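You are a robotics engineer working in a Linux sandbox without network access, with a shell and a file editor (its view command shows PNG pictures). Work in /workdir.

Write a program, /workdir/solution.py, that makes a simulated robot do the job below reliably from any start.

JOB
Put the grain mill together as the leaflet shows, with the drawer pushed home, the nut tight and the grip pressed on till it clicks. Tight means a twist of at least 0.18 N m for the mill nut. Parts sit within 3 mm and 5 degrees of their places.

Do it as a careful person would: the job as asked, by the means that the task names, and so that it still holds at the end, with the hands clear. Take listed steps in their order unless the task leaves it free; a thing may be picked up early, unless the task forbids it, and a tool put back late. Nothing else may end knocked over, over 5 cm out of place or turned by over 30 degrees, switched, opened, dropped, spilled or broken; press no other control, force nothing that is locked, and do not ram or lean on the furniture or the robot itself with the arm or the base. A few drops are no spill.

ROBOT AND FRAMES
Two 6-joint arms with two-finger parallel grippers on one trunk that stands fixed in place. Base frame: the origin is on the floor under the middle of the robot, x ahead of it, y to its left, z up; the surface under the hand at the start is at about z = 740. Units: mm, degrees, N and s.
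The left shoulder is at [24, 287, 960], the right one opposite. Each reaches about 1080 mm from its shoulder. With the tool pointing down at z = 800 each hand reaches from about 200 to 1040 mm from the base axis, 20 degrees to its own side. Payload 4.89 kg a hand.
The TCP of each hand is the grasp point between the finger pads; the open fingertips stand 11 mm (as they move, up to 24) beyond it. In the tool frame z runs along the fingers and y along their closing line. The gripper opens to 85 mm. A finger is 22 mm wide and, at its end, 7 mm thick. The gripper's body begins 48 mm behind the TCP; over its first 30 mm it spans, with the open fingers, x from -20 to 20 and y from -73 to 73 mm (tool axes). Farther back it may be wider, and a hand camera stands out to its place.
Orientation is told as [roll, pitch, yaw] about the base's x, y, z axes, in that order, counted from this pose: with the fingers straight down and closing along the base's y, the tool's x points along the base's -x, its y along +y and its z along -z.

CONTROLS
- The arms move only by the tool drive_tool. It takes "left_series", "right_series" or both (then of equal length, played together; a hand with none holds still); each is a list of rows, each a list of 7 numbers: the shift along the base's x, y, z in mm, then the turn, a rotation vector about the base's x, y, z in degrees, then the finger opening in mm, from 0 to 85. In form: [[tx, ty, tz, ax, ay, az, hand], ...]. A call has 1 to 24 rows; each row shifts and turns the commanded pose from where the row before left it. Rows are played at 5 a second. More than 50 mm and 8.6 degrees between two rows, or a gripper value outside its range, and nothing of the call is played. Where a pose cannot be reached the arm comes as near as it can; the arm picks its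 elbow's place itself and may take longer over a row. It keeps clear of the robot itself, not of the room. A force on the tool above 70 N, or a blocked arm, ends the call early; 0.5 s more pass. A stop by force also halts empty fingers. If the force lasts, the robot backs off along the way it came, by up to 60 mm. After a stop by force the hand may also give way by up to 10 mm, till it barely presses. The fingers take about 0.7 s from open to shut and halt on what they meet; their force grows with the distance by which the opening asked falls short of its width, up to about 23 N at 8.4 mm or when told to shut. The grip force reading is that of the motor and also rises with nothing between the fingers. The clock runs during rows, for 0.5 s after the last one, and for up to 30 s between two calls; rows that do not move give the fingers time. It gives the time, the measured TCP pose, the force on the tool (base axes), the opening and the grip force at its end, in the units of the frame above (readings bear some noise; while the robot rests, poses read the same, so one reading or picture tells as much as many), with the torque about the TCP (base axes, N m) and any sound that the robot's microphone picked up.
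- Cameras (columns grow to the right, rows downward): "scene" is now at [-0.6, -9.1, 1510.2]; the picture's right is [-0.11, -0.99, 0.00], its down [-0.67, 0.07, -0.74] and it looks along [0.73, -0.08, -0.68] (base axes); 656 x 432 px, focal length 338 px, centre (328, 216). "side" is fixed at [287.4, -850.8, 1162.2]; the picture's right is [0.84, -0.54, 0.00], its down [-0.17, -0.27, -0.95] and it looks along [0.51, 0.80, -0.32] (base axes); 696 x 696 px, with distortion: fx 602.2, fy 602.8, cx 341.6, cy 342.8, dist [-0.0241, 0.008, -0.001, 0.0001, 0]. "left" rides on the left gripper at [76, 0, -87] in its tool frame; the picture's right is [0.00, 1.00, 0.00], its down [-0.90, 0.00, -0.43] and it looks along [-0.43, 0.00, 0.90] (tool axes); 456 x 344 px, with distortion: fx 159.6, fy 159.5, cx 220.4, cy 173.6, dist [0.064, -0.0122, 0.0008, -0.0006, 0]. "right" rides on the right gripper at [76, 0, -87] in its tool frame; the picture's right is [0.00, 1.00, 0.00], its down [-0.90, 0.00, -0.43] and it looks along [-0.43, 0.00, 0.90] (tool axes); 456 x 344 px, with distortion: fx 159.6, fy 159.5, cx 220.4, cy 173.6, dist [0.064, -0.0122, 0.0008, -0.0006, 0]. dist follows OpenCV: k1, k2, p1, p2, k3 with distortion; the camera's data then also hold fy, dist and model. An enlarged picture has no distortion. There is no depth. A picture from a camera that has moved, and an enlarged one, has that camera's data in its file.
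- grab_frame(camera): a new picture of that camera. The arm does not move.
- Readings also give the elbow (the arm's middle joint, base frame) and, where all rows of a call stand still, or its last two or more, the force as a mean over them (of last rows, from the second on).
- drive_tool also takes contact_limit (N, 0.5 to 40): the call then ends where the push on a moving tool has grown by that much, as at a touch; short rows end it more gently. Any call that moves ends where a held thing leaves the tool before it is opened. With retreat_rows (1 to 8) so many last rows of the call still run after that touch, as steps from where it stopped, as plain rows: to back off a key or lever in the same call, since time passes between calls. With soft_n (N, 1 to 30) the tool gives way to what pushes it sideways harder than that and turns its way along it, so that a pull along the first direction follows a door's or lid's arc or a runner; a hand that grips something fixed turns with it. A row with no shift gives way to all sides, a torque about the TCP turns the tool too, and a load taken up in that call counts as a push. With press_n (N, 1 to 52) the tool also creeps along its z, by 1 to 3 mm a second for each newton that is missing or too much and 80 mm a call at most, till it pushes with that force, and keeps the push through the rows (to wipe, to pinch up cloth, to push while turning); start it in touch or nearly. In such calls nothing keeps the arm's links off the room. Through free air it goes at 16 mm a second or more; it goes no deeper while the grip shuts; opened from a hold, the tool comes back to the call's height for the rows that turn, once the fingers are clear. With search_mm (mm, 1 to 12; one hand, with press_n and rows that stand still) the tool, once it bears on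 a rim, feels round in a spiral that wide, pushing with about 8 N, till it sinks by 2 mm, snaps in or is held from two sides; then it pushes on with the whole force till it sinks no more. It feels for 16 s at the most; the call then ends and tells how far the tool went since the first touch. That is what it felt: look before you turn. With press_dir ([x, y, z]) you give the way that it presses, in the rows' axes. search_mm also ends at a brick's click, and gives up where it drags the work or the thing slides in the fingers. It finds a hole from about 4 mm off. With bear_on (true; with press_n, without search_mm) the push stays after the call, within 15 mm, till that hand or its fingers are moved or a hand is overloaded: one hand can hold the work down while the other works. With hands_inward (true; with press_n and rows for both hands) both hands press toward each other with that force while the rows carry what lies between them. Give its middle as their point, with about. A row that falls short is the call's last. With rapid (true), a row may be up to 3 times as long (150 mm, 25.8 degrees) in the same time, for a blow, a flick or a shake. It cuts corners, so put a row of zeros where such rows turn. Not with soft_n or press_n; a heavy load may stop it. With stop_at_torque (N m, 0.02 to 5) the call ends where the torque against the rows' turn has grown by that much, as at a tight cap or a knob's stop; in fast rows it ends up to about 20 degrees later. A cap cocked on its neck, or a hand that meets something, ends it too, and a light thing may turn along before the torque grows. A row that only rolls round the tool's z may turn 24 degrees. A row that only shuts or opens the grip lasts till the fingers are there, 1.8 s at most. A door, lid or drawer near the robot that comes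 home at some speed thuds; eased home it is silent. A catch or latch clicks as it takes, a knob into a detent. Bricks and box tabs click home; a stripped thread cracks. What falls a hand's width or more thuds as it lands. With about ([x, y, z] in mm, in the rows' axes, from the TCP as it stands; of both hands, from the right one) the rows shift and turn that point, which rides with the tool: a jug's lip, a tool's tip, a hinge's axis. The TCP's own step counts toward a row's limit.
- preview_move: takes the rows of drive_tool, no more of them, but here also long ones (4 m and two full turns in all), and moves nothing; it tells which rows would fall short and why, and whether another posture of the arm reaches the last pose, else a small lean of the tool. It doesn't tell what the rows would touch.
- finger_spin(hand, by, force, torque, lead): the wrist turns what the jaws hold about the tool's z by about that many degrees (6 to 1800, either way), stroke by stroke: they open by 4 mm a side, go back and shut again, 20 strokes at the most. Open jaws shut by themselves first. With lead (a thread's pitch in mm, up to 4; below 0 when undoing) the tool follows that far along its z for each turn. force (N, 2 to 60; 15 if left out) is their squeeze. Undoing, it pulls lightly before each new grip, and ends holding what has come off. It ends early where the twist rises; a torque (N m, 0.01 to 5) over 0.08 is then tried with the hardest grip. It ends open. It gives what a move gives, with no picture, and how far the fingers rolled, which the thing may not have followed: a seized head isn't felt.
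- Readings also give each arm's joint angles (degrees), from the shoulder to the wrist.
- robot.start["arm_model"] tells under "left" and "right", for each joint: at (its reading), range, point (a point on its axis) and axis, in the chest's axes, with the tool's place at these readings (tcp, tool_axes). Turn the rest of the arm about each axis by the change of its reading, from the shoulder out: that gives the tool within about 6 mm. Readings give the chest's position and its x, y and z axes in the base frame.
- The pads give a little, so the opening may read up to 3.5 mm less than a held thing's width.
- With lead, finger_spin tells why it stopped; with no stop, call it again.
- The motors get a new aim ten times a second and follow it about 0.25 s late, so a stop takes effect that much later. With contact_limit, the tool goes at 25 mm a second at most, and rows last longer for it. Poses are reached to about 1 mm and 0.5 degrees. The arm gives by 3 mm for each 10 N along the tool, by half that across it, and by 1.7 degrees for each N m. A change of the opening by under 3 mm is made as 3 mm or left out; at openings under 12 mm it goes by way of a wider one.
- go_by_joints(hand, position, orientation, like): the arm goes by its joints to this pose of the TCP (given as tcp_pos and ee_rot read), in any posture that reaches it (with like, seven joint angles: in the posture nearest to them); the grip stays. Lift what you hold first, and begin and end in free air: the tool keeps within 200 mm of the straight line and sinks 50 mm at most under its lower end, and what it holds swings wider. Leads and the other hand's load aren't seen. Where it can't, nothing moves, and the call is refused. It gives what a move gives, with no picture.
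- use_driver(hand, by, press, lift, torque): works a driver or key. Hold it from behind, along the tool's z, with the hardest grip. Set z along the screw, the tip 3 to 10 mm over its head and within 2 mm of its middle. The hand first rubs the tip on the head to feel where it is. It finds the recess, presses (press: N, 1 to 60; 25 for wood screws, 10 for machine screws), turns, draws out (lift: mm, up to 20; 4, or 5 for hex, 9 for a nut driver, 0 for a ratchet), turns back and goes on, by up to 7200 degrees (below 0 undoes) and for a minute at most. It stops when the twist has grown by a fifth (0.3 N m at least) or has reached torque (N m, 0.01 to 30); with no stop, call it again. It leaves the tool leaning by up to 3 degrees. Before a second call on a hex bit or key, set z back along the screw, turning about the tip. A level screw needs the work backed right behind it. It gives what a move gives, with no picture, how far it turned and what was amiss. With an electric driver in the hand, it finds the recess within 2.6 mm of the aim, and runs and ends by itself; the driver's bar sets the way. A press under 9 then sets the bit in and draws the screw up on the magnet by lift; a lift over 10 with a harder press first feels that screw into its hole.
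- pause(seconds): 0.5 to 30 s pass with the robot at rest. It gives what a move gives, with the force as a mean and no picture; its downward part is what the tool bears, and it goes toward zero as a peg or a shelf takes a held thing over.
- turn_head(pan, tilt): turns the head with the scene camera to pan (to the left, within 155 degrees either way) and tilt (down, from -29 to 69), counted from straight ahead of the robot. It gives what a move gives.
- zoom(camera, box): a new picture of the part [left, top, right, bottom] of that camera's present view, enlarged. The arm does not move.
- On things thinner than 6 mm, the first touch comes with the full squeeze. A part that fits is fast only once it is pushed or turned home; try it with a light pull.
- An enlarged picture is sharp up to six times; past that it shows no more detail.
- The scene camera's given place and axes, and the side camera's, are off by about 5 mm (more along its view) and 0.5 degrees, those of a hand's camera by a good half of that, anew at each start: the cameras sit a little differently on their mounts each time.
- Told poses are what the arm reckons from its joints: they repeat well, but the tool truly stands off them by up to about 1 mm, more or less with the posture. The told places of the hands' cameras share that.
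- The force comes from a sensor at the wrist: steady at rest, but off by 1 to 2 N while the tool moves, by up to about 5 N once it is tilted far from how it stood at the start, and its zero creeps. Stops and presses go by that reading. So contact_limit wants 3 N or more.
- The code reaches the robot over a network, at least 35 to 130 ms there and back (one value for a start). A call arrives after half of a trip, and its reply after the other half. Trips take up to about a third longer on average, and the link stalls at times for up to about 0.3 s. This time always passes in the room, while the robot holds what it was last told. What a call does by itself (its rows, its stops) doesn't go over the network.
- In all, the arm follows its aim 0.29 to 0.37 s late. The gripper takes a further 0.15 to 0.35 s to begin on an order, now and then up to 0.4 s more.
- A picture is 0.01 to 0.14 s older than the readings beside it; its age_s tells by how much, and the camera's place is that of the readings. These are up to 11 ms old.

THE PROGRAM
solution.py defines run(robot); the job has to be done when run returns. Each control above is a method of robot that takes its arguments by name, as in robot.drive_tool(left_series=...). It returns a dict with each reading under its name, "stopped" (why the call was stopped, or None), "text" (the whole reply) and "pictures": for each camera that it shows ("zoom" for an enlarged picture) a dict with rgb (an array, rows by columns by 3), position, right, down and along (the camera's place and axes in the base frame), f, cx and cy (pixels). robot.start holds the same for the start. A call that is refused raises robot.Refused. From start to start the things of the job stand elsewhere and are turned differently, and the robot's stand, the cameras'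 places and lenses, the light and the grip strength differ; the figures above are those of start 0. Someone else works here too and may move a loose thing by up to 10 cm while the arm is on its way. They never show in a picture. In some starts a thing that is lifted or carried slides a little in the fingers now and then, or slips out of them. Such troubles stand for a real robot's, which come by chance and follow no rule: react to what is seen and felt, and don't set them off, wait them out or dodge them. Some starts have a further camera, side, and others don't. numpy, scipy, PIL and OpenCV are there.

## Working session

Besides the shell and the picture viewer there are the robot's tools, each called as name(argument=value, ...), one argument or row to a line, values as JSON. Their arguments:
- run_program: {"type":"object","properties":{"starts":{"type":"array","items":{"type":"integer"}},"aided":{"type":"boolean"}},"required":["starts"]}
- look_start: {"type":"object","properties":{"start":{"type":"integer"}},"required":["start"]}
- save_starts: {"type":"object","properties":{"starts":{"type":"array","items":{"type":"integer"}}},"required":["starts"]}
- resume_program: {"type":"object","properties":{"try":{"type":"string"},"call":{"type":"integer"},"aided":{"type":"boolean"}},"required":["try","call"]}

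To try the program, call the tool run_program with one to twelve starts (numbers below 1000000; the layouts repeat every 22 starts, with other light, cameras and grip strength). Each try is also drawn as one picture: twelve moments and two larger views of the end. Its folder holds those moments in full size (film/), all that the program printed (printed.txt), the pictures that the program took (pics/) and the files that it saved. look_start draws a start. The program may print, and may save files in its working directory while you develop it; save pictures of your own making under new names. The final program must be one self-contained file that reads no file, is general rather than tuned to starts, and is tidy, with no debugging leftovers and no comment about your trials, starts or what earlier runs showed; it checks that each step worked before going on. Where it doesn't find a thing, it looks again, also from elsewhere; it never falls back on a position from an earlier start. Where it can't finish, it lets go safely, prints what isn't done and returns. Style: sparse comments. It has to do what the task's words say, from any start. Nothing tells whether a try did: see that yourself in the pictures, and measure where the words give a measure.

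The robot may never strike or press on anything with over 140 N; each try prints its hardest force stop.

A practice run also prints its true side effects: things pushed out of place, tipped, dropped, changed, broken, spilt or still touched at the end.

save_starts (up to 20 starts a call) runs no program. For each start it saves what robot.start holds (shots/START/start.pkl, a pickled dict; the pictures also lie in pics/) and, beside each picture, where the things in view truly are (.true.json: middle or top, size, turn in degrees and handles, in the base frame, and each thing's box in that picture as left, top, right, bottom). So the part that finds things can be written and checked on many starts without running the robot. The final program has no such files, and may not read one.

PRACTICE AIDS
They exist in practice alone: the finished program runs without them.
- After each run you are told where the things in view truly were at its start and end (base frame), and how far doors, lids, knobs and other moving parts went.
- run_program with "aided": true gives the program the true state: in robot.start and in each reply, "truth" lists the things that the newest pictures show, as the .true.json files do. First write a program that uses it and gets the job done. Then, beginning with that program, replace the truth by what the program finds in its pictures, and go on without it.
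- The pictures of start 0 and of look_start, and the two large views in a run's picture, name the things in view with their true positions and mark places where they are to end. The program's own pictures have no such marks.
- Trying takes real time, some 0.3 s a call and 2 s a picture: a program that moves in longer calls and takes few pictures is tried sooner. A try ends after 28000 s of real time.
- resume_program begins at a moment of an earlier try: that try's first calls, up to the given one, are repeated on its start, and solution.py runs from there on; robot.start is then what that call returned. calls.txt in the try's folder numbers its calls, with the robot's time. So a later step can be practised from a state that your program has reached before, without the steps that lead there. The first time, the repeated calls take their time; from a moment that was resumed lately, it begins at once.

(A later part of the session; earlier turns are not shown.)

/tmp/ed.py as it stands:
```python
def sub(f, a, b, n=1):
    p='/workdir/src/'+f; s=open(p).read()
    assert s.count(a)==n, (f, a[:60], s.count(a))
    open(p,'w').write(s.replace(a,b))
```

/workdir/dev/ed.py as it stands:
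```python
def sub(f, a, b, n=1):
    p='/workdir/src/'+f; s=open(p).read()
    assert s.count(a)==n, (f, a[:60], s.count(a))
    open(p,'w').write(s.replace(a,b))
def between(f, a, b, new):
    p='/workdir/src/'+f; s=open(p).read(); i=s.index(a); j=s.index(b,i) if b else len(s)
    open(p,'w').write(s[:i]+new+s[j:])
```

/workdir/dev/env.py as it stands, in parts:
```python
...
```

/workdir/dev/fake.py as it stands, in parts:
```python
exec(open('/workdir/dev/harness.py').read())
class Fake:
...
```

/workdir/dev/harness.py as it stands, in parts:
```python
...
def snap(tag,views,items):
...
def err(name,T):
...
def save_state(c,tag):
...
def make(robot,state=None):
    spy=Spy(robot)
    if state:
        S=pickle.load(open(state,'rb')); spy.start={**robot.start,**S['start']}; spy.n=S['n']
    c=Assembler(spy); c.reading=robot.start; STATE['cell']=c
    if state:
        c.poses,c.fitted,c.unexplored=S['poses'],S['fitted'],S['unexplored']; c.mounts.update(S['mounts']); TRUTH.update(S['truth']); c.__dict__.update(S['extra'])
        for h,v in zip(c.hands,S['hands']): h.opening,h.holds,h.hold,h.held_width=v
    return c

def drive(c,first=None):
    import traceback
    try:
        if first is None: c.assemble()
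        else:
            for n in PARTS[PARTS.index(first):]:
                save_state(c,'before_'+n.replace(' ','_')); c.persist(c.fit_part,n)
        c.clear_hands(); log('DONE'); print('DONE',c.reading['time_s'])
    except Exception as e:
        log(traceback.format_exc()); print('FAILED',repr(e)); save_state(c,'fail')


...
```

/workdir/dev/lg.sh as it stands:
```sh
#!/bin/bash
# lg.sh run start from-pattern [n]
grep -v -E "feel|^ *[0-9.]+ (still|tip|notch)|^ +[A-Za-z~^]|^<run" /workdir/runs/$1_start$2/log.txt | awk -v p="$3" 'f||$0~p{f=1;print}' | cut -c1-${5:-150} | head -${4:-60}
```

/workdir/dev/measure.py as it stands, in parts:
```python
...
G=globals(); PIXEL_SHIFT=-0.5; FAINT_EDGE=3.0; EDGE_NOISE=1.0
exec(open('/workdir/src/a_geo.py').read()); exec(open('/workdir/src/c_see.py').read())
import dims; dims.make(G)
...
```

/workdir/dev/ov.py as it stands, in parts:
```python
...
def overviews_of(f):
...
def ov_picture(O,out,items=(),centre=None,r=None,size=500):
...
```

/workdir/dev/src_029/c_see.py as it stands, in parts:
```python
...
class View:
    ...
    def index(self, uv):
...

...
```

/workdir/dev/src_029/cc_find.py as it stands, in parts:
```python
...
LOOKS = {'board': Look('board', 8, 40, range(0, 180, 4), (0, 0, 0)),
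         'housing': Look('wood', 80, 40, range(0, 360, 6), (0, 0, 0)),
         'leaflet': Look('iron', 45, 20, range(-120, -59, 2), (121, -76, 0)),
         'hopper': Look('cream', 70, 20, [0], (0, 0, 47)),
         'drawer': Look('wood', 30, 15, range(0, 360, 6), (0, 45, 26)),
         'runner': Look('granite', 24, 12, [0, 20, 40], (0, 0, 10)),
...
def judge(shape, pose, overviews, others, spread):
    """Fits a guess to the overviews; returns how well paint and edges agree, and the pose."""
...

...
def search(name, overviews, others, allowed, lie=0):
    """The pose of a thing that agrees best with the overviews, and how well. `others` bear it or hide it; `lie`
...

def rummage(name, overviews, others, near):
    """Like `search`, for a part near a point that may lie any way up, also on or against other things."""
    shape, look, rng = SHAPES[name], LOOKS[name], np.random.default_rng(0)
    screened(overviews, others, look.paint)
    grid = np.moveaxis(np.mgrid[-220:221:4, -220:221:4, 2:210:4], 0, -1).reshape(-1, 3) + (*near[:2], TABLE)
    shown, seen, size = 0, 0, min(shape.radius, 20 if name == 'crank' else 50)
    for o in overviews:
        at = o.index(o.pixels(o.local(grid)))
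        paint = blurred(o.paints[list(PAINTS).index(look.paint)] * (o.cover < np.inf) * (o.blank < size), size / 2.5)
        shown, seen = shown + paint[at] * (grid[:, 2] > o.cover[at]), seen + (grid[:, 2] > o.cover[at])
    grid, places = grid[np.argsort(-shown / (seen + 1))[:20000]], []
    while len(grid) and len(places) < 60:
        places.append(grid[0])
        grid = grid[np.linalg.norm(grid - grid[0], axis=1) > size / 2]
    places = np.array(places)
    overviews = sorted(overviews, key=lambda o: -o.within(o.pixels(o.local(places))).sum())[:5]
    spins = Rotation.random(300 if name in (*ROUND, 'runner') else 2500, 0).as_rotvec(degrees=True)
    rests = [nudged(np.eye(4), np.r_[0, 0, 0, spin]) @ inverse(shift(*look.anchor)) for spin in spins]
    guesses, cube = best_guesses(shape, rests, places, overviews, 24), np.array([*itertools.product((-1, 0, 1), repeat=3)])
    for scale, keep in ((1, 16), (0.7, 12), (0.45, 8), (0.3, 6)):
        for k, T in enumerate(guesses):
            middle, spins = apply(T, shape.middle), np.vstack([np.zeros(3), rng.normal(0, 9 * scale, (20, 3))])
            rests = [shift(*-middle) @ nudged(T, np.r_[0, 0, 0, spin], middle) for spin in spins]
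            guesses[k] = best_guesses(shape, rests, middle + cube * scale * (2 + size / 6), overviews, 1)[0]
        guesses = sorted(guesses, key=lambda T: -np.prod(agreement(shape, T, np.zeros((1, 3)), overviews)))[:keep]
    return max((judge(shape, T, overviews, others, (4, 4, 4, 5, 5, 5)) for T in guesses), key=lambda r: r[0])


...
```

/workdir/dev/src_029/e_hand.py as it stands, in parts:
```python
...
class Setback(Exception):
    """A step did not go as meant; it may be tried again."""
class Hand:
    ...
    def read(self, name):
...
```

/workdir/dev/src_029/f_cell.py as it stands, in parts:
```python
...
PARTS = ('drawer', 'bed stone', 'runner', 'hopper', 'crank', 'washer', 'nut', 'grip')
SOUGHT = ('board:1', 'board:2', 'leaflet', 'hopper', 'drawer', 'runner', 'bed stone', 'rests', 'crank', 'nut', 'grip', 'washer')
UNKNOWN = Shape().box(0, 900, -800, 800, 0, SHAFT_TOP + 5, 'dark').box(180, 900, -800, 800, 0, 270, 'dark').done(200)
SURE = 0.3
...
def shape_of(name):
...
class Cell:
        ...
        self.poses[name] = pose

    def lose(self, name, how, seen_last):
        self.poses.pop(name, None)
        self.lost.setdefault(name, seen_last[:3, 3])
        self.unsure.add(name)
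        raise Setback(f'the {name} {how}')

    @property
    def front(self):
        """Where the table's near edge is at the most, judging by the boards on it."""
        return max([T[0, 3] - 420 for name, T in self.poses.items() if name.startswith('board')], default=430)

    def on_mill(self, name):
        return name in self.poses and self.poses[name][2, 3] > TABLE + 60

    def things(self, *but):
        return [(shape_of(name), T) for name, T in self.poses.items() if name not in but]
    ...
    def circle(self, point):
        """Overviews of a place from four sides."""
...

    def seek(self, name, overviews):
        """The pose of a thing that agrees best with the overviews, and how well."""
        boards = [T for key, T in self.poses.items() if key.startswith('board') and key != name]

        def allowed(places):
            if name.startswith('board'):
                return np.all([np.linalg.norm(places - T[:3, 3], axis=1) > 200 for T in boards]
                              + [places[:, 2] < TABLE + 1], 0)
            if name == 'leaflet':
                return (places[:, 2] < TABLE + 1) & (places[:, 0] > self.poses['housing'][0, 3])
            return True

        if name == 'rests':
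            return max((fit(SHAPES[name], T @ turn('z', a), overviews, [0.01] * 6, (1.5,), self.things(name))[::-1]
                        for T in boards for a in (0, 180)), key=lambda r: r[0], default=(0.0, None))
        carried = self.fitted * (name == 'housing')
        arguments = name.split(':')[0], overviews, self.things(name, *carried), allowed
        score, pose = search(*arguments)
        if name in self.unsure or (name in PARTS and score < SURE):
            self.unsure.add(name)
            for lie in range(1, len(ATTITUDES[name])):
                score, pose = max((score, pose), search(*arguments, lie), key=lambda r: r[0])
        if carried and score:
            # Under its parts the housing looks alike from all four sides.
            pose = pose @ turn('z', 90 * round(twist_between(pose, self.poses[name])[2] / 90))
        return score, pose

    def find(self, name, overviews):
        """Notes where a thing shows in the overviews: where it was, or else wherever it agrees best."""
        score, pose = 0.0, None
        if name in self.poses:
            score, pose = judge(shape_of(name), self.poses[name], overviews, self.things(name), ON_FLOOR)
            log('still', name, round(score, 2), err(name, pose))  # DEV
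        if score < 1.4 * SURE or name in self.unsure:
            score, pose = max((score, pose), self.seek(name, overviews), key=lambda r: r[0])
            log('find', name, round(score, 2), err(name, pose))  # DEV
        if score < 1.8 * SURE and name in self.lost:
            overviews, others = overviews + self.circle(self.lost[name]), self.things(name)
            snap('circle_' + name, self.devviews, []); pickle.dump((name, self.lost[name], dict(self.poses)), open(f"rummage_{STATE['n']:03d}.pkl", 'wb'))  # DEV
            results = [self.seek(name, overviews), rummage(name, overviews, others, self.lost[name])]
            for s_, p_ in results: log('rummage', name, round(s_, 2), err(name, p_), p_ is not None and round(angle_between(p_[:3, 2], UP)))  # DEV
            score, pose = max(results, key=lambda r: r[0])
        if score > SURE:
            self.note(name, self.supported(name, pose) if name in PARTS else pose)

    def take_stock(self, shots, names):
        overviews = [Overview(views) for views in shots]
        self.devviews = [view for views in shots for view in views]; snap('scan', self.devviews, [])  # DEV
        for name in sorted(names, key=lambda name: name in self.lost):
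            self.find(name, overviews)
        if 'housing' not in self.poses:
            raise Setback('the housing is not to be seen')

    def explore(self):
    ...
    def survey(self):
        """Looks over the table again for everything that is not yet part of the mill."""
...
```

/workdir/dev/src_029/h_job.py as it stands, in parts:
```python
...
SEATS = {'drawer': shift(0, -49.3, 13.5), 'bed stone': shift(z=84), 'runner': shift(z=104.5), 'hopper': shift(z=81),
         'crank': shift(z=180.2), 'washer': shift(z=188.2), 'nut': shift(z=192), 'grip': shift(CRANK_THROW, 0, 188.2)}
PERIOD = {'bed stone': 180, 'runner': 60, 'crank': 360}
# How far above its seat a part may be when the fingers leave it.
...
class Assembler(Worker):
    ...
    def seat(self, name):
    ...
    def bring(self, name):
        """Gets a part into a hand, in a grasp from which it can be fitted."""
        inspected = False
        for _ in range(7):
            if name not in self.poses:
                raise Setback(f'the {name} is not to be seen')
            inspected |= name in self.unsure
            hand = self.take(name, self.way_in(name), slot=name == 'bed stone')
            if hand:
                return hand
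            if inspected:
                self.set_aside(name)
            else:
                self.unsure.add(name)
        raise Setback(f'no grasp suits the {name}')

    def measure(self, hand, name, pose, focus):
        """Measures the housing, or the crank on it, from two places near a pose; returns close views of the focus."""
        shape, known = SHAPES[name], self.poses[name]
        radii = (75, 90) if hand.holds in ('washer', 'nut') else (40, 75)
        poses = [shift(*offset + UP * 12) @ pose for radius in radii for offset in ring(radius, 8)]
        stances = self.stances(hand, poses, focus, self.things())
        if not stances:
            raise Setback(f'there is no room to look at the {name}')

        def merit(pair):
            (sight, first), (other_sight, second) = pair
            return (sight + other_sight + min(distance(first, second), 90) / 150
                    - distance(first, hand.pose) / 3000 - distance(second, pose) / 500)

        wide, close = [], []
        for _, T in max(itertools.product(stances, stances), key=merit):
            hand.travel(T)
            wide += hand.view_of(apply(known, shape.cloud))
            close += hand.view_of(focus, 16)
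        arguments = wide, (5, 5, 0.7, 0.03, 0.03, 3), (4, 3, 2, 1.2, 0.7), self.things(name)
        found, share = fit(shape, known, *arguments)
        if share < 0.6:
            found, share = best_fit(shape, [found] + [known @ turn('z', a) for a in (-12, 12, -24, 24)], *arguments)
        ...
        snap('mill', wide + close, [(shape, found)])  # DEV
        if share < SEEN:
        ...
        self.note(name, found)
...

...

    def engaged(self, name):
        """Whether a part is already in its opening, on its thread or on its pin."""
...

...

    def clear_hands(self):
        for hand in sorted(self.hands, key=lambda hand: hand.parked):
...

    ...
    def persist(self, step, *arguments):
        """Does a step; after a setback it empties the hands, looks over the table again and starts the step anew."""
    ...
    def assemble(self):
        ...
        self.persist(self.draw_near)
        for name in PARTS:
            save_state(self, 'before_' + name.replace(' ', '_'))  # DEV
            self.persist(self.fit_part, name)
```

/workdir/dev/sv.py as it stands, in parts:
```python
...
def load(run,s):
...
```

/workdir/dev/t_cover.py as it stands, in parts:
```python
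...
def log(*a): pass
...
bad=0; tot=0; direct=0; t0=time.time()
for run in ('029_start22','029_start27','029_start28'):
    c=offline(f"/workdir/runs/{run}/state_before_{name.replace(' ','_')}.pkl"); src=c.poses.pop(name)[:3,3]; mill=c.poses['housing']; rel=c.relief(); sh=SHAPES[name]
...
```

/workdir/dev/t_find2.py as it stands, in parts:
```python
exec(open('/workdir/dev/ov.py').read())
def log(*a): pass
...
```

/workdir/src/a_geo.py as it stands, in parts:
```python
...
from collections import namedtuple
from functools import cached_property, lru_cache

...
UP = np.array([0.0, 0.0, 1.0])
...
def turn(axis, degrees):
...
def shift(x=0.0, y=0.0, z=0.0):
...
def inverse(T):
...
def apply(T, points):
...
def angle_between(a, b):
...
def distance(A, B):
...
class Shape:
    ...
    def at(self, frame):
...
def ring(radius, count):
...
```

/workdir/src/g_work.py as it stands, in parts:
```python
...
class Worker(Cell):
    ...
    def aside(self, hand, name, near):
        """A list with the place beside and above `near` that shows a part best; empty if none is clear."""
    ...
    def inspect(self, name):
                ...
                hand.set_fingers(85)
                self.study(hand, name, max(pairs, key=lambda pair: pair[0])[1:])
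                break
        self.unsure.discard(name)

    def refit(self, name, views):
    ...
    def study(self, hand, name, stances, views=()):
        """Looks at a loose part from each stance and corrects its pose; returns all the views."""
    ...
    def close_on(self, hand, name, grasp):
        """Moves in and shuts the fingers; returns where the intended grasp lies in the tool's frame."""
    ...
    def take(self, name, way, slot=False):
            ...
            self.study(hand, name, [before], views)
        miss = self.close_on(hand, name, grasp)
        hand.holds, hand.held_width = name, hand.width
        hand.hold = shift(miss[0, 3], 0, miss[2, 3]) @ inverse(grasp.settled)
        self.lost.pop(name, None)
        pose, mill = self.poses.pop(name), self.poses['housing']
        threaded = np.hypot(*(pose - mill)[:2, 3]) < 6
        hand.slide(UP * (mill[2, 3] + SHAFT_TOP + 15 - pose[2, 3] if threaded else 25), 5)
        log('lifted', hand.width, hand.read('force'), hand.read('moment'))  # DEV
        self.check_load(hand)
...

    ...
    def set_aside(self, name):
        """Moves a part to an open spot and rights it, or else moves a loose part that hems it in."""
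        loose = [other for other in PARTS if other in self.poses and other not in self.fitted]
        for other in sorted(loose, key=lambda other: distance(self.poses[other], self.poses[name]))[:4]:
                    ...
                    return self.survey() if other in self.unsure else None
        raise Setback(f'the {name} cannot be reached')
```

```bash
cd /workdir && export OMP_NUM_THREADS=1 && cat dev/ov.py dev/sv.py; ls runs/02[89]*/rummage_* ; cat > dev/t_seat.py <<'EOF'
exec(open('/workdir/dev/env.py').read())
exec(open('/workdir/dev/sv.py').read().split('\n',1)[1]) if 'exec(' in open('/workdir/dev/sv.py').readline() else exec(open('/workdir/dev/sv.py').read())
EOF
```

```text
exec(open('/workdir/dev/sv.py').read())
def overviews_of(f):
    S,V=load_snap(f); return S,[Overview(V[i:i+4]) for i in range(0,len(V),4)]
def ov_picture(O,out,items=(),centre=None,r=None,size=500):
    ims=[]
    for o in O:
        im=overlay(o,items) if items else o.rgb
        if centre is not None:
            uv=o.pixels(o.local(np.array(centre,float))); im=cv2.getRectSubPix(np.ascontiguousarray(im),(2*r,2*r),tuple(map(float,uv)))
        k=size/max(im.shape[:2]); im=cv2.resize(im,None,fx=k,fy=k,interpolation=cv2.INTER_AREA if k<1 else cv2.INTER_CUBIC); c=np.zeros((size,size,3),np.uint8); c[:im.shape[0],:im.shape[1]]=im[:size,:size]; ims.append(c)
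    ims+=[ims[0]*0]*(len(ims)%2)
    cv2.imwrite(out,np.vstack([np.hstack(ims[i:i+2]) for i in range(0,len(ims),2)])[...,::-1])
exec(open('/workdir/dev/env.py').read())
def load(run,s):
    S=pickle.load(open(f'/workdir/runs/{run}_start{s}/survey.pkl','rb')); m=S.get('mounts',{'left':np.eye(4),'right':np.eye(4)})
    V=[View(l['pic'],l['hand'],m,[(Gripper.at(l['w']).shape,l['pose'])]) for l in S['views']]
    return S,V
def true_pose(t):
    n=TRUE[t['name']]; s=SHAPES[n]
    return shift(*t['centre'])@turn('z',t['yaw'])@shift(*-s.middle)
def load_snap(f):
    S=pickle.load(open(f,'rb')); V=[]
    for l in S['views']:
        V.append(View(l['pic'],l['hand'],{l['hand']:l['mount']},[(Gripper.at(l['w']).shape,l['pose'])]+[(SHAPES[k],T) for k,T in l['load']]))
    return S,V
runs/028_start22/rummage_025.pkl
runs/028_start22/rummage_040.pkl
runs/028_start22/rummage_059.pkl
runs/028_start22/rummage_072.pkl
runs/028_start22/rummage_087.pkl
runs/028_start22/rummage_090.pkl
runs/028_start22/rummage_093.pkl
runs/028_start22/rummage_096.pkl
runs/028_start22/rummage_101.pkl
runs/028_start22/rummage_104.pkl
runs/028_start22/rummage_107.pkl
runs/028_start23/rummage_027.pkl
runs/028_start23/rummage_053.pkl
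runs/028_start23/rummage_066.pkl
runs/028_start23/rummage_102.pkl
runs/028_start23/rummage_107.pkl
runs/028_start23/rummage_127.pkl
runs/028_start23/rummage_140.pkl
runs/028_start23/rummage_145.pkl
runs/028_start23/rummage_161.pkl
runs/028_start23/rummage_172.pkl
runs/028_start23/rummage_183.pkl
runs/028_start23/rummage_190.pkl
runs/028_start25/rummage_011.pkl
runs/028_start25/rummage_027.pkl
runs/028_start25/rummage_042.pkl
runs/028_start25/rummage_045.pkl
runs/028_start25/rummage_048.pkl
runs/028_start25/rummage_051.pkl
runs/028_start25/rummage_054.pkl
runs/028_start25/rummage_057.pkl
runs/028_start25/rummage_060.pkl
runs/028_start26/rummage_010.pkl
runs/028_start26/rummage_017.pkl
runs/028_start26/rummage_032.pkl
runs/028_start26/rummage_041.pkl
runs/028_start26/rummage_066.pkl
runs/028_start26/rummage_069.pkl
runs/028_start26/rummage_072.pkl
runs/028_start26/rummage_075.pkl
runs/028_start26/rummage_078.pkl
runs/028_start26/rummage_081.pkl
runs/028_start26/rummage_084.pkl
runs/029_start22/rummage_042.pkl
runs/029_start22/rummage_057.pkl
runs/029_start26/rummage_069.pkl
runs/029_start26/rummage_072.pkl
runs/029_start26/rummage_077.pkl
runs/029_start26/rummage_084.pkl
```

```bash
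cd /workdir && export OMP_NUM_THREADS=1 && cat > dev/t_seat.py <<'EOF'
exec(open('/workdir/dev/ov.py').read())
seen={}
for f in sorted(glob.glob('/workdir/runs/02[89]*/rummage_*.pkl')):
    name,lost,poses=pickle.load(open(f,'rb')); run=f.split('/')[3]
    seen[run,name]=seen.get((run,name),0)+1
    if seen[run,name]>2 or name=='drawer': continue
    g=glob.glob(f.replace('rummage','snap')[:-4]+'_circle*.pkl')[0]; S,O=overviews_of(g); mill=poses['housing']
    others=[(shape_of(k),T) for k,T in poses.items() if k!=name]
    t=[t for k,t in S['truth'].items() if TRUE.get(k)==name]
    res=[judge(SHAPES[name],mill@SEATS[name]@turn('z',a)@shift(z=z),O,others,(1.5,1.5,2,2,2,4)) for z in (0,5,10) for a in ((0,20,40) if name=='runner' else (0,))]
    s,T=max(res,key=lambda r:r[0])
    print(run,f[-7:-4],name,'seat score',round(s,2),(inverse(mill@SEATS[name])@T)[:3,3].round(1),'truth local',t and apply(inverse(mill),t[0]['centre']).round(),t and t[0]['tilt'],flush=True)
EOF
timeout 550 python dev/t_seat.py
```

```text
028_start22 025 bed stone seat score 0.19 [-0.9 -0.1 -9. ] truth local [-114.   68.   11.] 0
028_start22 040 runner seat score 0.3 [ 0.5  0.5 -1.6] truth local [-134.  -62.   20.] 106
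028_start22 059 hopper seat score 0.08 [ 4.5 -2.8  2.3] truth local [-103.  -82.   53.] 13
028_start22 072 crank seat score 0.0 [0. 0. 0.] truth local [130. 317.  30.] 0
028_start22 087 washer seat score 0.37 [-1.2 -1.2  5.4] truth local [ -6. -23. 143.] 143
028_start22 090 washer seat score 0.32 [ 1.2 -1.4  6.7] truth local [ -6. -23. 142.] 143
028_start23 053 bed stone seat score 0.27 [  0.3   0.4 -12.8] truth local [ 25. -32.  94.] 9
028_start23 066 bed stone seat score 0.17 [  1.2  -0.1 -11.8] truth local [127.  -6.  10.] 180
028_start23 102 runner seat score 0.32 [-1.2  0.  -1.9] truth local [-109.  -18.   20.] 106
028_start23 107 runner seat score 0.33 [-0.2  0.8 -1. ] truth local [-108.  -17.   20.] 106
028_start23 127 hopper seat score 0.11 [ 2.3 -3.9  1.1] truth local [-33. 115.  54.] 15
028_start23 140 crank seat score 0.1 [ 0.4 -0.4  9.3] truth local [ -1. -38. 190.] 0
028_start23 145 crank seat score 0.1 [ 1.6  0.  10.5] truth local [ -1. -37. 190.] 0
028_start23 161 washer seat score 0.53 [1.1 2.4 7.1] truth local [  2.   2. 200.] 43
028_start23 172 washer seat score 0.55 [0.9 2.4 7.6] truth local [  2.   2. 200.] 43
028_start25 027 bed stone seat score 0.17 [ -0.8   0.9 -10.1] truth local [ 19. 175.   9.] 0
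028_start25 042 runner seat score 0.34 [-0.6 -1.8 -3. ] truth local [-286.  245. -699.] 0
028_start25 045 runner seat score 0.35 [-0.5 -0.  -0.8] truth local [-285.  246. -699.] 0
028_start26 032 bed stone seat score 0.17 [-0.7  0.8 -8.8] truth local [-127.   -6.   10.] 180
028_start26 041 bed stone seat score 0.18 [ -1.4   0.1 -11.7] truth local [-161.   60.   14.] 171
028_start26 066 runner seat score 0.5 [ 0.4  0.5 -1.2] truth local [ -0.   0. 145.] 0
028_start26 069 runner seat score 0.52 [ 0.2  0.7 -1.4] truth local [ -0.   1. 145.] 0
029_start22 042 hopper seat score 0.1 [ 3.9 -2.6  1.3] truth local [-160.  223.   53.] 0
029_start22 057 crank seat score 0.1 [ 1.2 -0.4 10.5] truth local [-15. -38. 189.] 0
029_start26 069 washer seat score 0.35 [-0.7 -3.   1.7] truth local [ -2.  14. 140.] 90
029_start26 072 washer seat score 0.36 [-1.4  2.2  6.6] truth local [ -2.  15. 140.] 90
```

```bash
cd /workdir && export OMP_NUM_THREADS=1 && cat > /tmp/e2.py <<'EOF'
import sys; sys.path.insert(0,'/workdir/dev')
from ed import *
# lost parts: where they went missing, then where they were sought in vain
between('f_cell.py','    def lose(self','    @property\n    def front','''    def lose(self, name, how, seen_last):
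        """Forgets a part's pose. `lost` lists where it went missing, and then where it seemed to be but was not."""
        self.poses.pop(name, None)
        self.lost.setdefault(name, []).append(apply(seen_last, LOOKS[name].anchor))
        self.unsure.add(name)
        raise Setback(f'the {name} {how}')

''')
between('f_cell.py','    def seek(self','        if name == \'rests\':','''    def allowed(self, name, places):
        """Which of the places a thing could be at."""
        x, y, z = places.T
        if name.startswith('board'):
            boards = [T[:3, 3] for key, T in self.poses.items() if key.startswith('board') and key != name]
            return np.all([np.linalg.norm(places - board, axis=1) > 200 for board in boards] + [z < TABLE + 1], 0)
        if name == 'leaflet':
            return (z < TABLE + 1) & (x > self.poses['housing'][0, 3])
        untried = [np.hypot(x - p[0], y - p[1]) > 20 for p in self.lost.get(name, [])[1:][-4:]]
        return np.all(untried + [np.abs(y) < 640, x < self.front + 790], 0)

    def seek(self, name, overviews):
        """The pose of a thing that agrees best with the overviews, and how well."""
''')
sub('f_cell.py',"""            return max((fit(SHAPES[name], T @ turn('z', a), overviews""","""            boards = [T for key, T in self.poses.items() if key.startswith('board')]
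            return max((fit(SHAPES[name], T @ turn('z', a), overviews""")
sub('f_cell.py',"self.things(name, *carried), allowed","self.things(name, *carried), partial(self.allowed, name)")
sub('a_geo.py','cached_property, lru_cache','cached_property, lru_cache, partial')
between('f_cell.py',"            overviews, others = overviews + self.circle","        if score > SURE:","""            overviews, others = overviews + self.circle(self.lost[name][0]), self.things(name)
            snap('circle_' + name, self.devviews, []); pickle.dump((name, self.lost[name], dict(self.poses)), open(f"rummage_{STATE['n']:03d}.pkl", 'wb'))  # DEV
            seated = max((judge(SHAPES[name], shift(z=z) @ self.poses['housing'] @ SEATS[name], overviews, others,
                                (1.5, 1.5, 2, 2, 2, 4)) for z in (0, 5, 10)), key=lambda r: r[0])
            results = [self.seek(name, overviews), (seated[0] * (seated[0] > 1.4 * SURE), seated[1]),
                       rummage(name, overviews, others, partial(self.allowed, name), self.lost[name][0])]
            for s_, p_ in results: log('rummage', name, round(s_, 2), err(name, p_), p_ is not None and round(angle_between(p_[:3, 2], UP)))  # DEV
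            score, pose = max(results, key=lambda r: r[0])
""")
sub('cc_find.py','def rummage(name, overviews, others, near):','def rummage(name, overviews, others, allowed, near):')
sub('cc_find.py','    shown, seen, size = 0, 0,','    grid = grid[allowed(grid)]\n    shown, seen, size = 0, 0,')
sub('cc_find.py',"    return max((judge(shape, T, overviews, others, (4, 4, 4, 5, 5, 5)) for T in guesses), key=lambda r: r[0])",
"""    results = [judge(shape, T, overviews, others, (4, 4, 4, 5, 5, 5)) for T in guesses]
    return max(((score * (apply(T, shape.cloud)[:, 2].min() > TABLE - 6), T) for score, T in results), key=lambda r: r[0])""")
sub('g_work.py',"""                self.study(hand, name, max(pairs, key=lambda pair: pair[0])[1:])
                break
        self.unsure.discard(name)
""","""                self.study(hand, name, max(pairs, key=lambda pair: pair[0])[1:])
                return self.unsure.discard(name)
        self.lose(name, 'cannot be looked at', self.poses[name])
""")
sub('g_work.py',"""        miss = self.close_on(hand, name, grasp)
""","""        try:
            miss = self.close_on(hand, name, grasp)
        except Setback:
            self.unsure.add(name)
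            if self.on_mill(name):
                self.lose(name, 'was not between the fingers', self.poses[name])
            raise
""")
between('h_job.py','    def lose(self','    def engaged','''    def lose(self, name, how, seen_last):
        """A part that goes missing over its seat is sought there first."""
        if name == PARTS[len(self.fitted)] != 'drawer' and name not in self.lost:
            off = (seen_last - self.seat(name))[:3, 3]
            if np.hypot(*off[:2]) < (25 if name == 'hopper' else 7):
                self.poses[name], self.lost[name] = shift(*-off) @ seen_last, [seen_last[:3, 3]]
                self.unsure.add(name)
                raise Setback(f'the {name} {how}')
        super().lose(name, how, seen_last)

''')
sub('h_job.py',"""        radii = (75, 90) if hand.holds in ('washer', 'nut') else (40, 75)
        poses = [shift(*offset + UP * 12) @ pose for radius in radii for offset in ring(radius, 8)]
""","""        small = hand.holds in ('washer', 'nut')
        poses = [shift(*offset + UP * 12) @ pose for radius in ((75, 90) if small else (40, 75)) for offset in ring(radius, 8)]
""")
sub('h_job.py',"""            return (sight + other_sight + min(distance(first, second), 90) / 150
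""","""            over_hopper = small and distance((first + second) / 2, pose) < 62
            return (sight + other_sight + min(distance(first, second), 90) / 150 - over_hopper
""")
sub('h_job.py',"""    def clear_hands(self):""","""    def uncover(self, name):
        \"\"\"Takes the hopper off again, to get at a small part that has fallen into it or lies under its rim.\"\"\"
        del self.fitted[PARTS.index('hopper'):]
        for part in ('washer', 'crank', 'hopper'):
            if part != name and self.on_mill(part):
                self.set_aside(part)
        self.poses.pop(name, None)
        self.lost[name] = [self.poses['housing'][:3, 3]]
        self.unsure.add(name)
        self.survey()
        if name in self.poses:
            self.set_aside(name)

    def clear_hands(self):""")
between('h_job.py',"        for name in PARTS:\n            save_state",None,"""        self.fit_rest(['washer', 'nut'])

    def fit_rest(self, small):
        while len(self.fitted) < len(PARTS):
            name = PARTS[len(self.fitted)]
            save_state(self, 'before_' + name.replace(' ', '_'))  # DEV
            try:
                self.persist(self.fit_part, name)
            except Setback:
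                if name not in small or self.engaged(name):
                    raise
                small.remove(name)
                self.persist(self.uncover, name)
""")
# SEATS is needed by the search too
s=open('/workdir/src/h_job.py').read(); i=s.index('SEATS = '); j=s.index('PERIOD = '); seats=s[i:j]
open('/workdir/src/h_job.py','w').write(s[:i]+s[j:])
sub('f_cell.py',"UNKNOWN = ",seats+"UNKNOWN = ")
EOF
python /tmp/e2.py && python - <<'EOF'
s=open('/workdir/dev/harness.py').read()
s=s.replace("""            for n in PARTS[PARTS.index(first):]:
                save_state(c,'before_'+n.replace(' ','_')); c.persist(c.fit_part,n)
""","""            if callable(first): first(c)
            c.fit_rest(['washer','nut'])
""")
s=s.replace("c.__dict__.update(S['extra'])","c.__dict__.update(S['extra']); c.lost={k:v if isinstance(v,list) else [v] for k,v in c.lost.items()}")
open('/workdir/dev/harness.py','w').write(s)
EOF
sed -i "s/for run in ('029_start22','029_start27','029_start28'):/for run in ('029_start22','029_start27','029_start23'):/" dev/t_cover.py; timeout 280 python dev/t_cover.py grip 20
cat > solution.py <<'EOF'
exec(open('/workdir/dev/harness.py').read())
def run(robot):
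    def first(c): c.clear_hands(); c.persist(c.uncover,'washer')
    drive(make(robot,'/workdir/runs/029_start26/state_setback433.pkl'),first)
EOF
```

```text
029_start22 lie 0 local [116.  42.   9.] [ 675. -171.  749.] [-0.98 -0.06  0.21]
grip total 60 direct 53 unreachable 1 10
```

```bash
cd /workdir && cat > /tmp/e3.py <<'EOF'
import sys; sys.path.insert(0,'/workdir/dev')
from ed import *
sub('g_work.py',"""                return self.unsure.discard(name)
        self.lose(name, 'cannot be looked at', self.poses[name])
""","""                break
        self.unsure.discard(name)
""")
sub('g_work.py',"        raise Setback(f'the {name} cannot be reached')","        self.lose(name, 'cannot be reached', self.poses[name])")
EOF
python /tmp/e3.py
```

```text
(no output)
```

resume_program(
  try="029_start26",
  call=433,
  aided=true,
)

```text
start 26: the program ran to its end; ended at 2185 s after 678 calls; force stops 0; side effects: none; picture: runs/030_start26/film.png
truly, at the start (base frame, mm): mill housing middle [864.0, -2.0, 841.0], turned -89.0 degrees; bed stone middle [717.0, 183.0, 758.0], turned 161.0 degrees; runner stone middle [768.0, 313.0, 790.0], turned -96.0 degrees; hopper middle [912.0, 222.0, 795.0], turned -11.0 degrees; crank middle [940.0, -233.0, 771.0], turned -90.0 degrees; thrust washer middle [855.0, -330.0, 758.0], turned -90.0 degrees; flour drawer middle [825.0, -207.0, 774.0], turned -128.0 degrees; crank grip middle [978.0, -365.0, 761.0], turned -76.0 degrees; mill nut middle [737.0, -334.0, 756.0], turned 15.0 degrees; stone board middle [836.0, 245.0, 744.0], turned -96.0 degrees; crank board middle [855.0, -260.0, 748.0], turned -90.0 degrees
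truly, at the end (base frame, mm): mill housing middle [638.0, 0.0, 841.0], turned -78.0 degrees; bed stone middle [638.0, 0.0, 834.0], turned 102.0 degrees; runner stone middle [638.0, 1.0, 886.0], turned -140.0 degrees; hopper middle [623.0, -439.0, 787.0], turned -65.0 degrees; crank middle [603.0, -258.0, 755.0], turned -101.0 degrees; thrust washer middle [650.0, 6.0, 876.0], turned 108.0 degrees; flour drawer middle [621.0, -3.0, 780.0], turned -78.0 degrees; crank grip middle [978.0, -365.0, 761.0], turned -76.0 degrees; mill nut middle [737.0, -334.0, 756.0], turned 15.0 degrees; crank board middle [855.0, -260.0, 748.0], turned -90.0 degrees
truly, parts that move: light switch rocker turns from -7 (shut) to 7 (open) degrees: -7 at the start, -7 to -7 on the way, -7 at the end
Setback: the washer is not where it was.
Setback: the washer cannot be reached.
Setback: the washer is not where it was.
Setback: the washer cannot be reached.
Setback: the washer cannot be reached.
Setback: the washer is not where it was.
Setback: the washer is not where it was.
Setback: the washer is not where it was.
FAILED Setback('too many setbacks')
```

```bash
cd /workdir && dev/lg.sh 030 26 "plan" 90 170; ls runs/030_start26 | grep jpg | tr '\n' ' '
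```

```text
 691.4 plan crank WayAside 2.9 right (array([-0., -0., -1.]), array([ 0., -0., 24.]), 1.3)
 700.7 refit crank 0.7 0.69 2.4
 700.7 study crank 0.69 0.76 moved [ 0.3  0.7 -0.2] tilt 0.0 ERR[ 1.2 -1.3  1.7] yaw0.2 t0
 703.1 refit crank 0.69 0.67 2.7
 703.1 study crank 0.67 0.76 moved [ 0.3  0.8 -0.2] tilt 0.0 ERR[ 1.3 -1.1  1.7] yaw0.2 t0
 703.1 plan crank WayAside 2.6 right (array([ 0., -0., -1.]), array([ 0.,  0., 24.]), 1.3)
 708.0 refit crank 0.67 0.67 1.2
 708.0 study crank 0.67 0.77 moved [ 0.1  0.  -0. ] tilt 0.0 ERR[ 1.4 -1.1  1.7] yaw0.2 t0
 717.9 closed crank 30.8 31.8 [0.  0.6 0.2] [-0.5 -0.  -0.1]
 720.1 lifted 30.8 [ 0.2  0.4 -1.9] [-0.05  0.04 -0.01]
 720.1 load crank 0.69 [-0.12  0.85 -0.26] [-2.8 -0.8 -0.3] ERR[ 1.  -0.4  2.7] yaw0.5 t0
 737.7 put down crank [ 606.74 -246.16  742.12] askew 0 tool [-0.03  0.04 -1.  ] [ 0.  -0.4  0.3]
 737.7 plan hopper WayAside 3.1 right (array([-0., -0., -1.]), array([  0.,  51., 101.]), 0.0)
 744.0 refit hopper 0.75 0.74 0.2
 744.0 study hopper 0.74 0.8 moved [ 0.3 -0.5  0.1] tilt 0.0 ERR[ 1.7 -0.9  1.9] yaw4.9 t0
 746.1 refit hopper 0.74 0.74 0.2
 746.1 study hopper 0.74 0.82 moved [ 0.2 -0.4 -0. ] tilt 0.0 ERR[ 1.7 -0.9  1.9] yaw4.9 t0
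 746.1 plan hopper WayAside 3.1 right (array([-0., -0., -1.]), array([  0., -51., 101.]), 0.0)
 749.4 refit hopper 0.74 0.74 0.2
 749.4 study hopper 0.74 0.82 moved [-0.   0.1  0.1] tilt 0.0 ERR[ 1.6 -0.8  2. ] yaw4.9 t0
 758.4 closed hopper 4.8 30.2 [-0.9  1.5  1.2] [-0.6 -0.2 -0.2]
 765.3 lifted 4.8 [ 0.3  0.6 -1.8] [-0.15 -0.07 -0.01]
 765.3 load hopper 0.66 [-0.46  2.08 -0.05] [-0.6  0.1 -0. ] ERR[ 1.5 -1.   2.1] yaw4.7 t0
 782.8 put down hopper [ 623.79 -440.62  742.53] askew 0 tool [-0.01  0.01 -1.  ] [-0.2 -0.1  2.8]
 806.5 find washer 0.4 ERR[-110.2   30.7 -126.5] yaw-97.9 t90
 859.4 rummage washer 0.49 ERR[ -49.8 -256.5 -134.1] yaw-107.6 t90 0
 859.4 rummage washer 0.0 ERR[-11.4  -6.1  52.2] yaw173.8 t90 7
 859.4 rummage washer 0.0 ERR[  62.7   62.5 -142.4] yaw-35.3 t90 101
 899.7 refit washer 0.38 0.37 0.5
 899.7 study washer 0.37 0.32 moved [ 3.8  0.5 -0. ] tilt 0.0 ERR[ -45.9 -256.  -125.5] yaw-107.9 t90
 899.7 SETBACK the washer is not where it was
 901.1 STATE setback531 531
 922.1 find washer 0.47 ERR[ 215.  -385.4 -114.4] yaw174.5 t90
 973.9 rummage washer 0.34 ERR[ 177.8 -388.9 -123.2] yaw33.1 t90 90
 973.9 rummage washer 0.44 ERR[-10.9  -6.2  50.3] yaw172.7 t90 4
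 973.9 rummage washer 0.0 ERR[  81.3 -219.1 -140.1] yaw-52.4 t90 60
1027.4 find washer 0.56 ERR[ -40.4 -257.3 -136.1] yaw-107.9 t90
1061.3 refit washer 0.63 0.63 2.7
1061.3 study washer 0.63 0.69 moved [-7.  -8.8 -0.5] tilt 0.0 ERR[ -47.5 -266.1 -136.7] yaw-106.3 t90
1070.0 refit washer 0.46 0.46 5.5
1070.0 study washer 0.46 0.55 moved [ -6.1  -0.3 -13.5] tilt 0.0 ERR[ -46.6 -257.6 -149.6] yaw-106.3 t90
1070.0 plan washer WayAside inf None None
1070.0 plan washer WayAside inf None None
1070.0 plan washer WayAside inf None None
1070.0 plan washer WayAside inf None None
1070.0 SETBACK the washer cannot be reached
1075.5 STATE setback608 608
1098.7 find washer 0.35 ERR[ 167.  -388.7 -123.2] yaw-0.5 t90
1151.1 rummage washer 0.4 ERR[ 180.6 -388.7 -113. ] yaw124.8 t90 90
1151.1 rummage washer 0.44 ERR[-10.9  -6.   50.4] yaw173.2 t90 7
1151.1 rummage washer 0.0 ERR[ 151.2  121.  -136.6] yaw-124.9 t90 102
1204.5 find washer 0.5 ERR[ -39.8 -254.1 -134.1] yaw-107.6 t90
1251.7 rummage washer 0.48 ERR[-107.6   24.9 -123.2] yaw85.6 t90 90
1251.7 rummage washer 0.46 ERR[-10.7  -6.   49.5] yaw170.5 t90 7
1251.7 rummage washer 0.0 ERR[ 129.9  129.7 -140.2] yaw78.1 t90 58
1292.8 refit washer 0.31 0.29 91.7
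1292.8 study washer 0.29 0.36 moved [-4.   4.1 -0. ] tilt 90.0 ERR[-111.7   29.  -123.4] yaw-89.3 t90
1292.8 SETBACK the washer is not where it was
1294.1 STATE setback704 704
1318.0 find crank 0.42 ERR[ 0.6 -1.5  4.9] yaw-0.1 t0
1318.0 find washer 0.36 ERR[-105.4    0.7 -123.2] yaw-84.8 t90
1370.8 rummage washer 0.45 ERR[ -39.3 -251.5 -134.1] yaw-110.0 t90 0
1370.8 rummage washer 0.43 ERR[-11.4  -5.4  50.4] yaw172.7 t90 10
1370.8 rummage washer 0.0 ERR[ -31.7  -96.  -130.4] yaw-106.1 t90 72
1417.1 find washer 0.59 ERR[ 201.6  360.2 -123.2] yaw-21.0 t90
1454.6 refit washer 0.48 0.38 91.3
1454.6 study washer 0.48 0.59 moved [-1.4  0.3 -0.2] tilt 91.3 ERR[ 200.1  360.5 -123.4] yaw-23.3 t90
1458.8 refit washer 0.44 0.51 96.8
1458.8 study washer 0.51 0.48 moved [  2.9  -2.5 -15.2] tilt 90.0 ERR[ 204.4  357.7 -138.4] yaw-24.3 t90
1458.8 plan washer WayAside inf None None
1458.8 plan washer WayAside inf None None
1458.8 plan washer WayAside inf None None
1458.8 plan washer WayAside inf None None
1458.8 SETBACK the washer cannot be reached
1460.9 STATE setback780 780
1484.7 find washer 0.42 ERR[-110.    29.4 -125.2] yaw-93.7 t90
1536.9 rummage washer 0.52 ERR[ -49.7 -256.  -134.1] yaw-107.7 t90 0
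1536.9 rummage washer 0.43 ERR[-11.7  -5.3  50.4] yaw172.4 t90 10
1536.9 rummage washer 0.0 ERR[  65.5  136.9 -141.6] yaw-47.2 t90 122
1583.2 find washer 0.59 ERR[ 168.2  363.5 -113.7] yaw-24.3 t90
1620.8 refit washer 0.55 0.56 87.5
1620.8 study washer 0.56 0.62 moved [-3.7 -0.  -1.5] tilt 90.0 ERR[ 164.4  363.5 -115.4] yaw-21.9 t90
1625.1 refit washer 0.36 0.5 97.5
1625.1 study washer 0.5 0.46 moved [  3.2  -2.4 -22.8] tilt 90.0 ERR[ 171.4  361.1 -136.8] yaw-24.7 t90
1625.1 plan washer WayAside inf None None
1625.1 plan washer WayAside inf None None
1625.1 plan washer WayAside inf None None
1625.1 plan washer WayAside inf None None
1625.1 SETBACK the washer cannot be reached
1627.2 STATE setback856 856
snap_001_study_crank.jpg snap_002_study_crank.jpg snap_003_study_crank.jpg snap_004_load_crank.jpg snap_005_study_hopper.jpg snap_006_study_hopper.jpg snap_007_study_hopper.jpg snap_008_load_hopper.jpg snap_009_scan.jpg snap_010_circle_washer.jpg snap_011_study_washer.jpg snap_012_setback.jpg snap_013_scan.jpg snap_014_circle_washer.jpg snap_015_scan.jpg snap_016_study_washer.jpg snap_017_study_washer.jpg snap_018_setback.jpg snap_019_scan.jpg snap_020_circle_washer.jpg snap_021_scan.jpg snap_022_circle_washer.jpg snap_023_study_washer.jpg snap_024_setback.jpg snap_025_scan.jpg snap_026_circle_washer.jpg snap_027_scan.jpg snap_028_study_washer.jpg snap_029_study_washer.jpg snap_030_setback.jpg snap_031_scan.jpg snap_032_circle_washer.jpg snap_033_scan.jpg snap_034_study_washer.jpg snap_035_study_washer.jpg snap_036_setback.jpg snap_037_scan.jpg snap_038_circle_washer.jpg snap_039_scan.jpg snap_040_study_washer.jpg snap_041_study_washer.jpg snap_042_setback.jpg snap_043_scan.jpg snap_044_circle_washer.jpg snap_045_scan.jpg snap_046_study_washer.jpg snap_047_study_washer.jpg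 snap_048_setback.jpg snap_049_scan.jpg snap_050_circle_washer.jpg snap_051_scan.jpg snap_052_circle_washer.jpg snap_053_study_washer.jpg snap_054_study_washer.jpg snap_055_setback.jpg 
```

```bash
cd /workdir && export OMP_NUM_THREADS=1 && python - <<'EOF'
exec(open('/workdir/dev/ov.py').read())
S,O=overviews_of('/workdir/runs/030_start26/snap_010_circle_washer.pkl')
print(len(O)); ov_picture(O[4:],'/tmp/o.png',centre=(640,0,876),r=110,size=420)
EOF
```

```text
8
```

View /tmp/o.png

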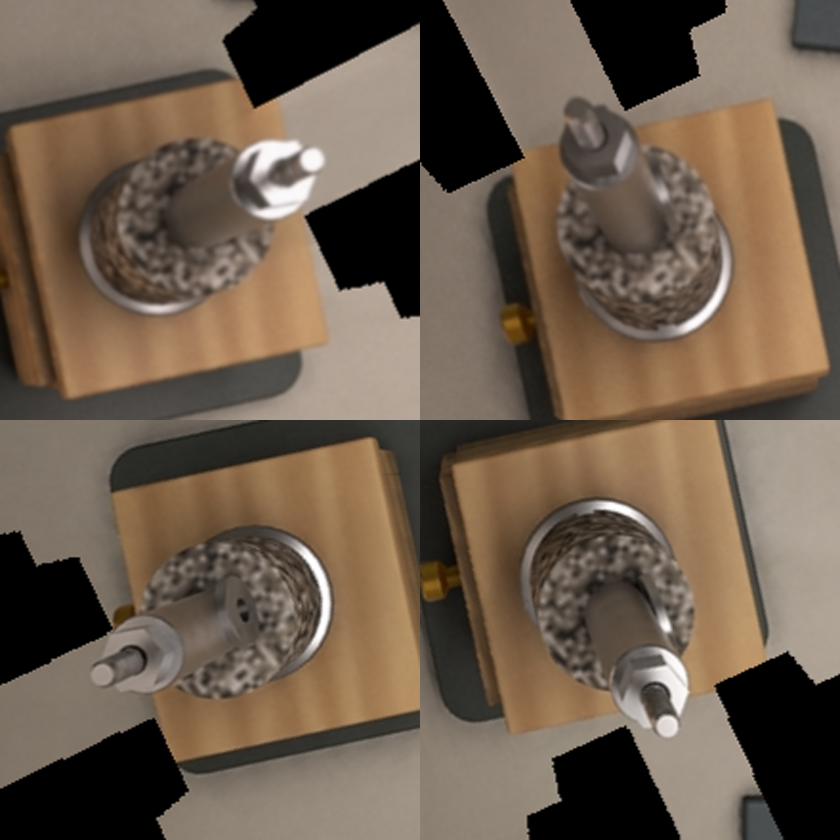

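```bash
cd /workdir && cat > /tmp/e4.py <<'EOF'
import sys; sys.path.insert(0,'/workdir/dev')
from ed import *
between('h_job.py','    def uncover(self','    def clear_hands','''    def take_hopper_off(self):
        for part in ('washer', 'crank', 'hopper'):
            if part in self.poses and np.hypot(*(self.poses[part] - self.poses['housing'])[:2, 3]) < 6:
                self.set_aside(part)

    def uncover(self, name):
        """Gets at a small part that has fallen into the hopper or lies under its rim, and sets it aside."""
        del self.fitted[PARTS.index('hopper'):]
        self.poses.pop(name, None)
        self.lost[name] = [self.poses['housing'][:3, 3]]
        with contextlib.suppress(Setback):
            self.persist(self.take_hopper_off)
            self.persist(self.set_aside, name)

''')
sub('h_job.py',"                self.persist(self.uncover, name)","                self.uncover(name)")
sub('h_job.py',"""            if name not in self.poses:
                raise Setback(f'the {name} is not to be seen')
            inspected""","""            self.require(name)
            inspected""")
sub('g_work.py',"""        loose = [other for other in PARTS""","""        self.require(name)
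        loose = [other for other in PARTS""")
sub('f_cell.py',"""        if 'housing' not in self.poses:
            raise Setback('the housing is not to be seen')
""","""        self.require('housing')
""")
sub('f_cell.py',"""    @property
    def front""","""    def require(self, name):
        if name not in self.poses:
            raise Setback(f'the {name} is not to be seen')

    @property
    def front""")
sub('f_cell.py',"""                score, pose = max((score, pose), search(*arguments, lie), key=lambda r: r[0])
""","""                agreed, other = search(*arguments, lie)
                # A washer on its rim is unlikely, and any straight edge resembles one.
                score, pose = max((score, pose), (agreed * (0.7 if name == 'washer' else 1), other), key=lambda r: r[0])
""")
sub('f_cell.py',"""            seated = max((judge(SHAPES[name], shift(z=z) @ self.poses['housing'] @ SEATS[name], overviews, others,
                                (1.5, 1.5, 2, 2, 2, 4)) for z in (0, 5, 10)), key=lambda r: r[0])
            results = [self.seek(name, overviews), (seated[0] * (seated[0] > 1.4 * SURE), seated[1]),
                       rummage(name, overviews, others, partial(self.allowed, name), self.lost[name][0])]
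""","""            results = [self.seek(name, overviews), rummage(name, overviews, others, partial(self.allowed, name), self.lost[name][0])]
            for z in (0, 5, 10) * (PARTS.index(name) == len(self.fitted)):
                seated = judge(SHAPES[name], shift(z=z) @ self.poses['housing'] @ SEATS[name], overviews, others, (1.5, 1.5, 2, 2, 2, 4))
                results += [seated] * bool(seated[0] > 1.4 * SURE)
""")
EOF
python /tmp/e4.py; cp dev/stub.py solution.py; python -c "exec(open('dev/env.py').read())"
```

```text
(no output)
```

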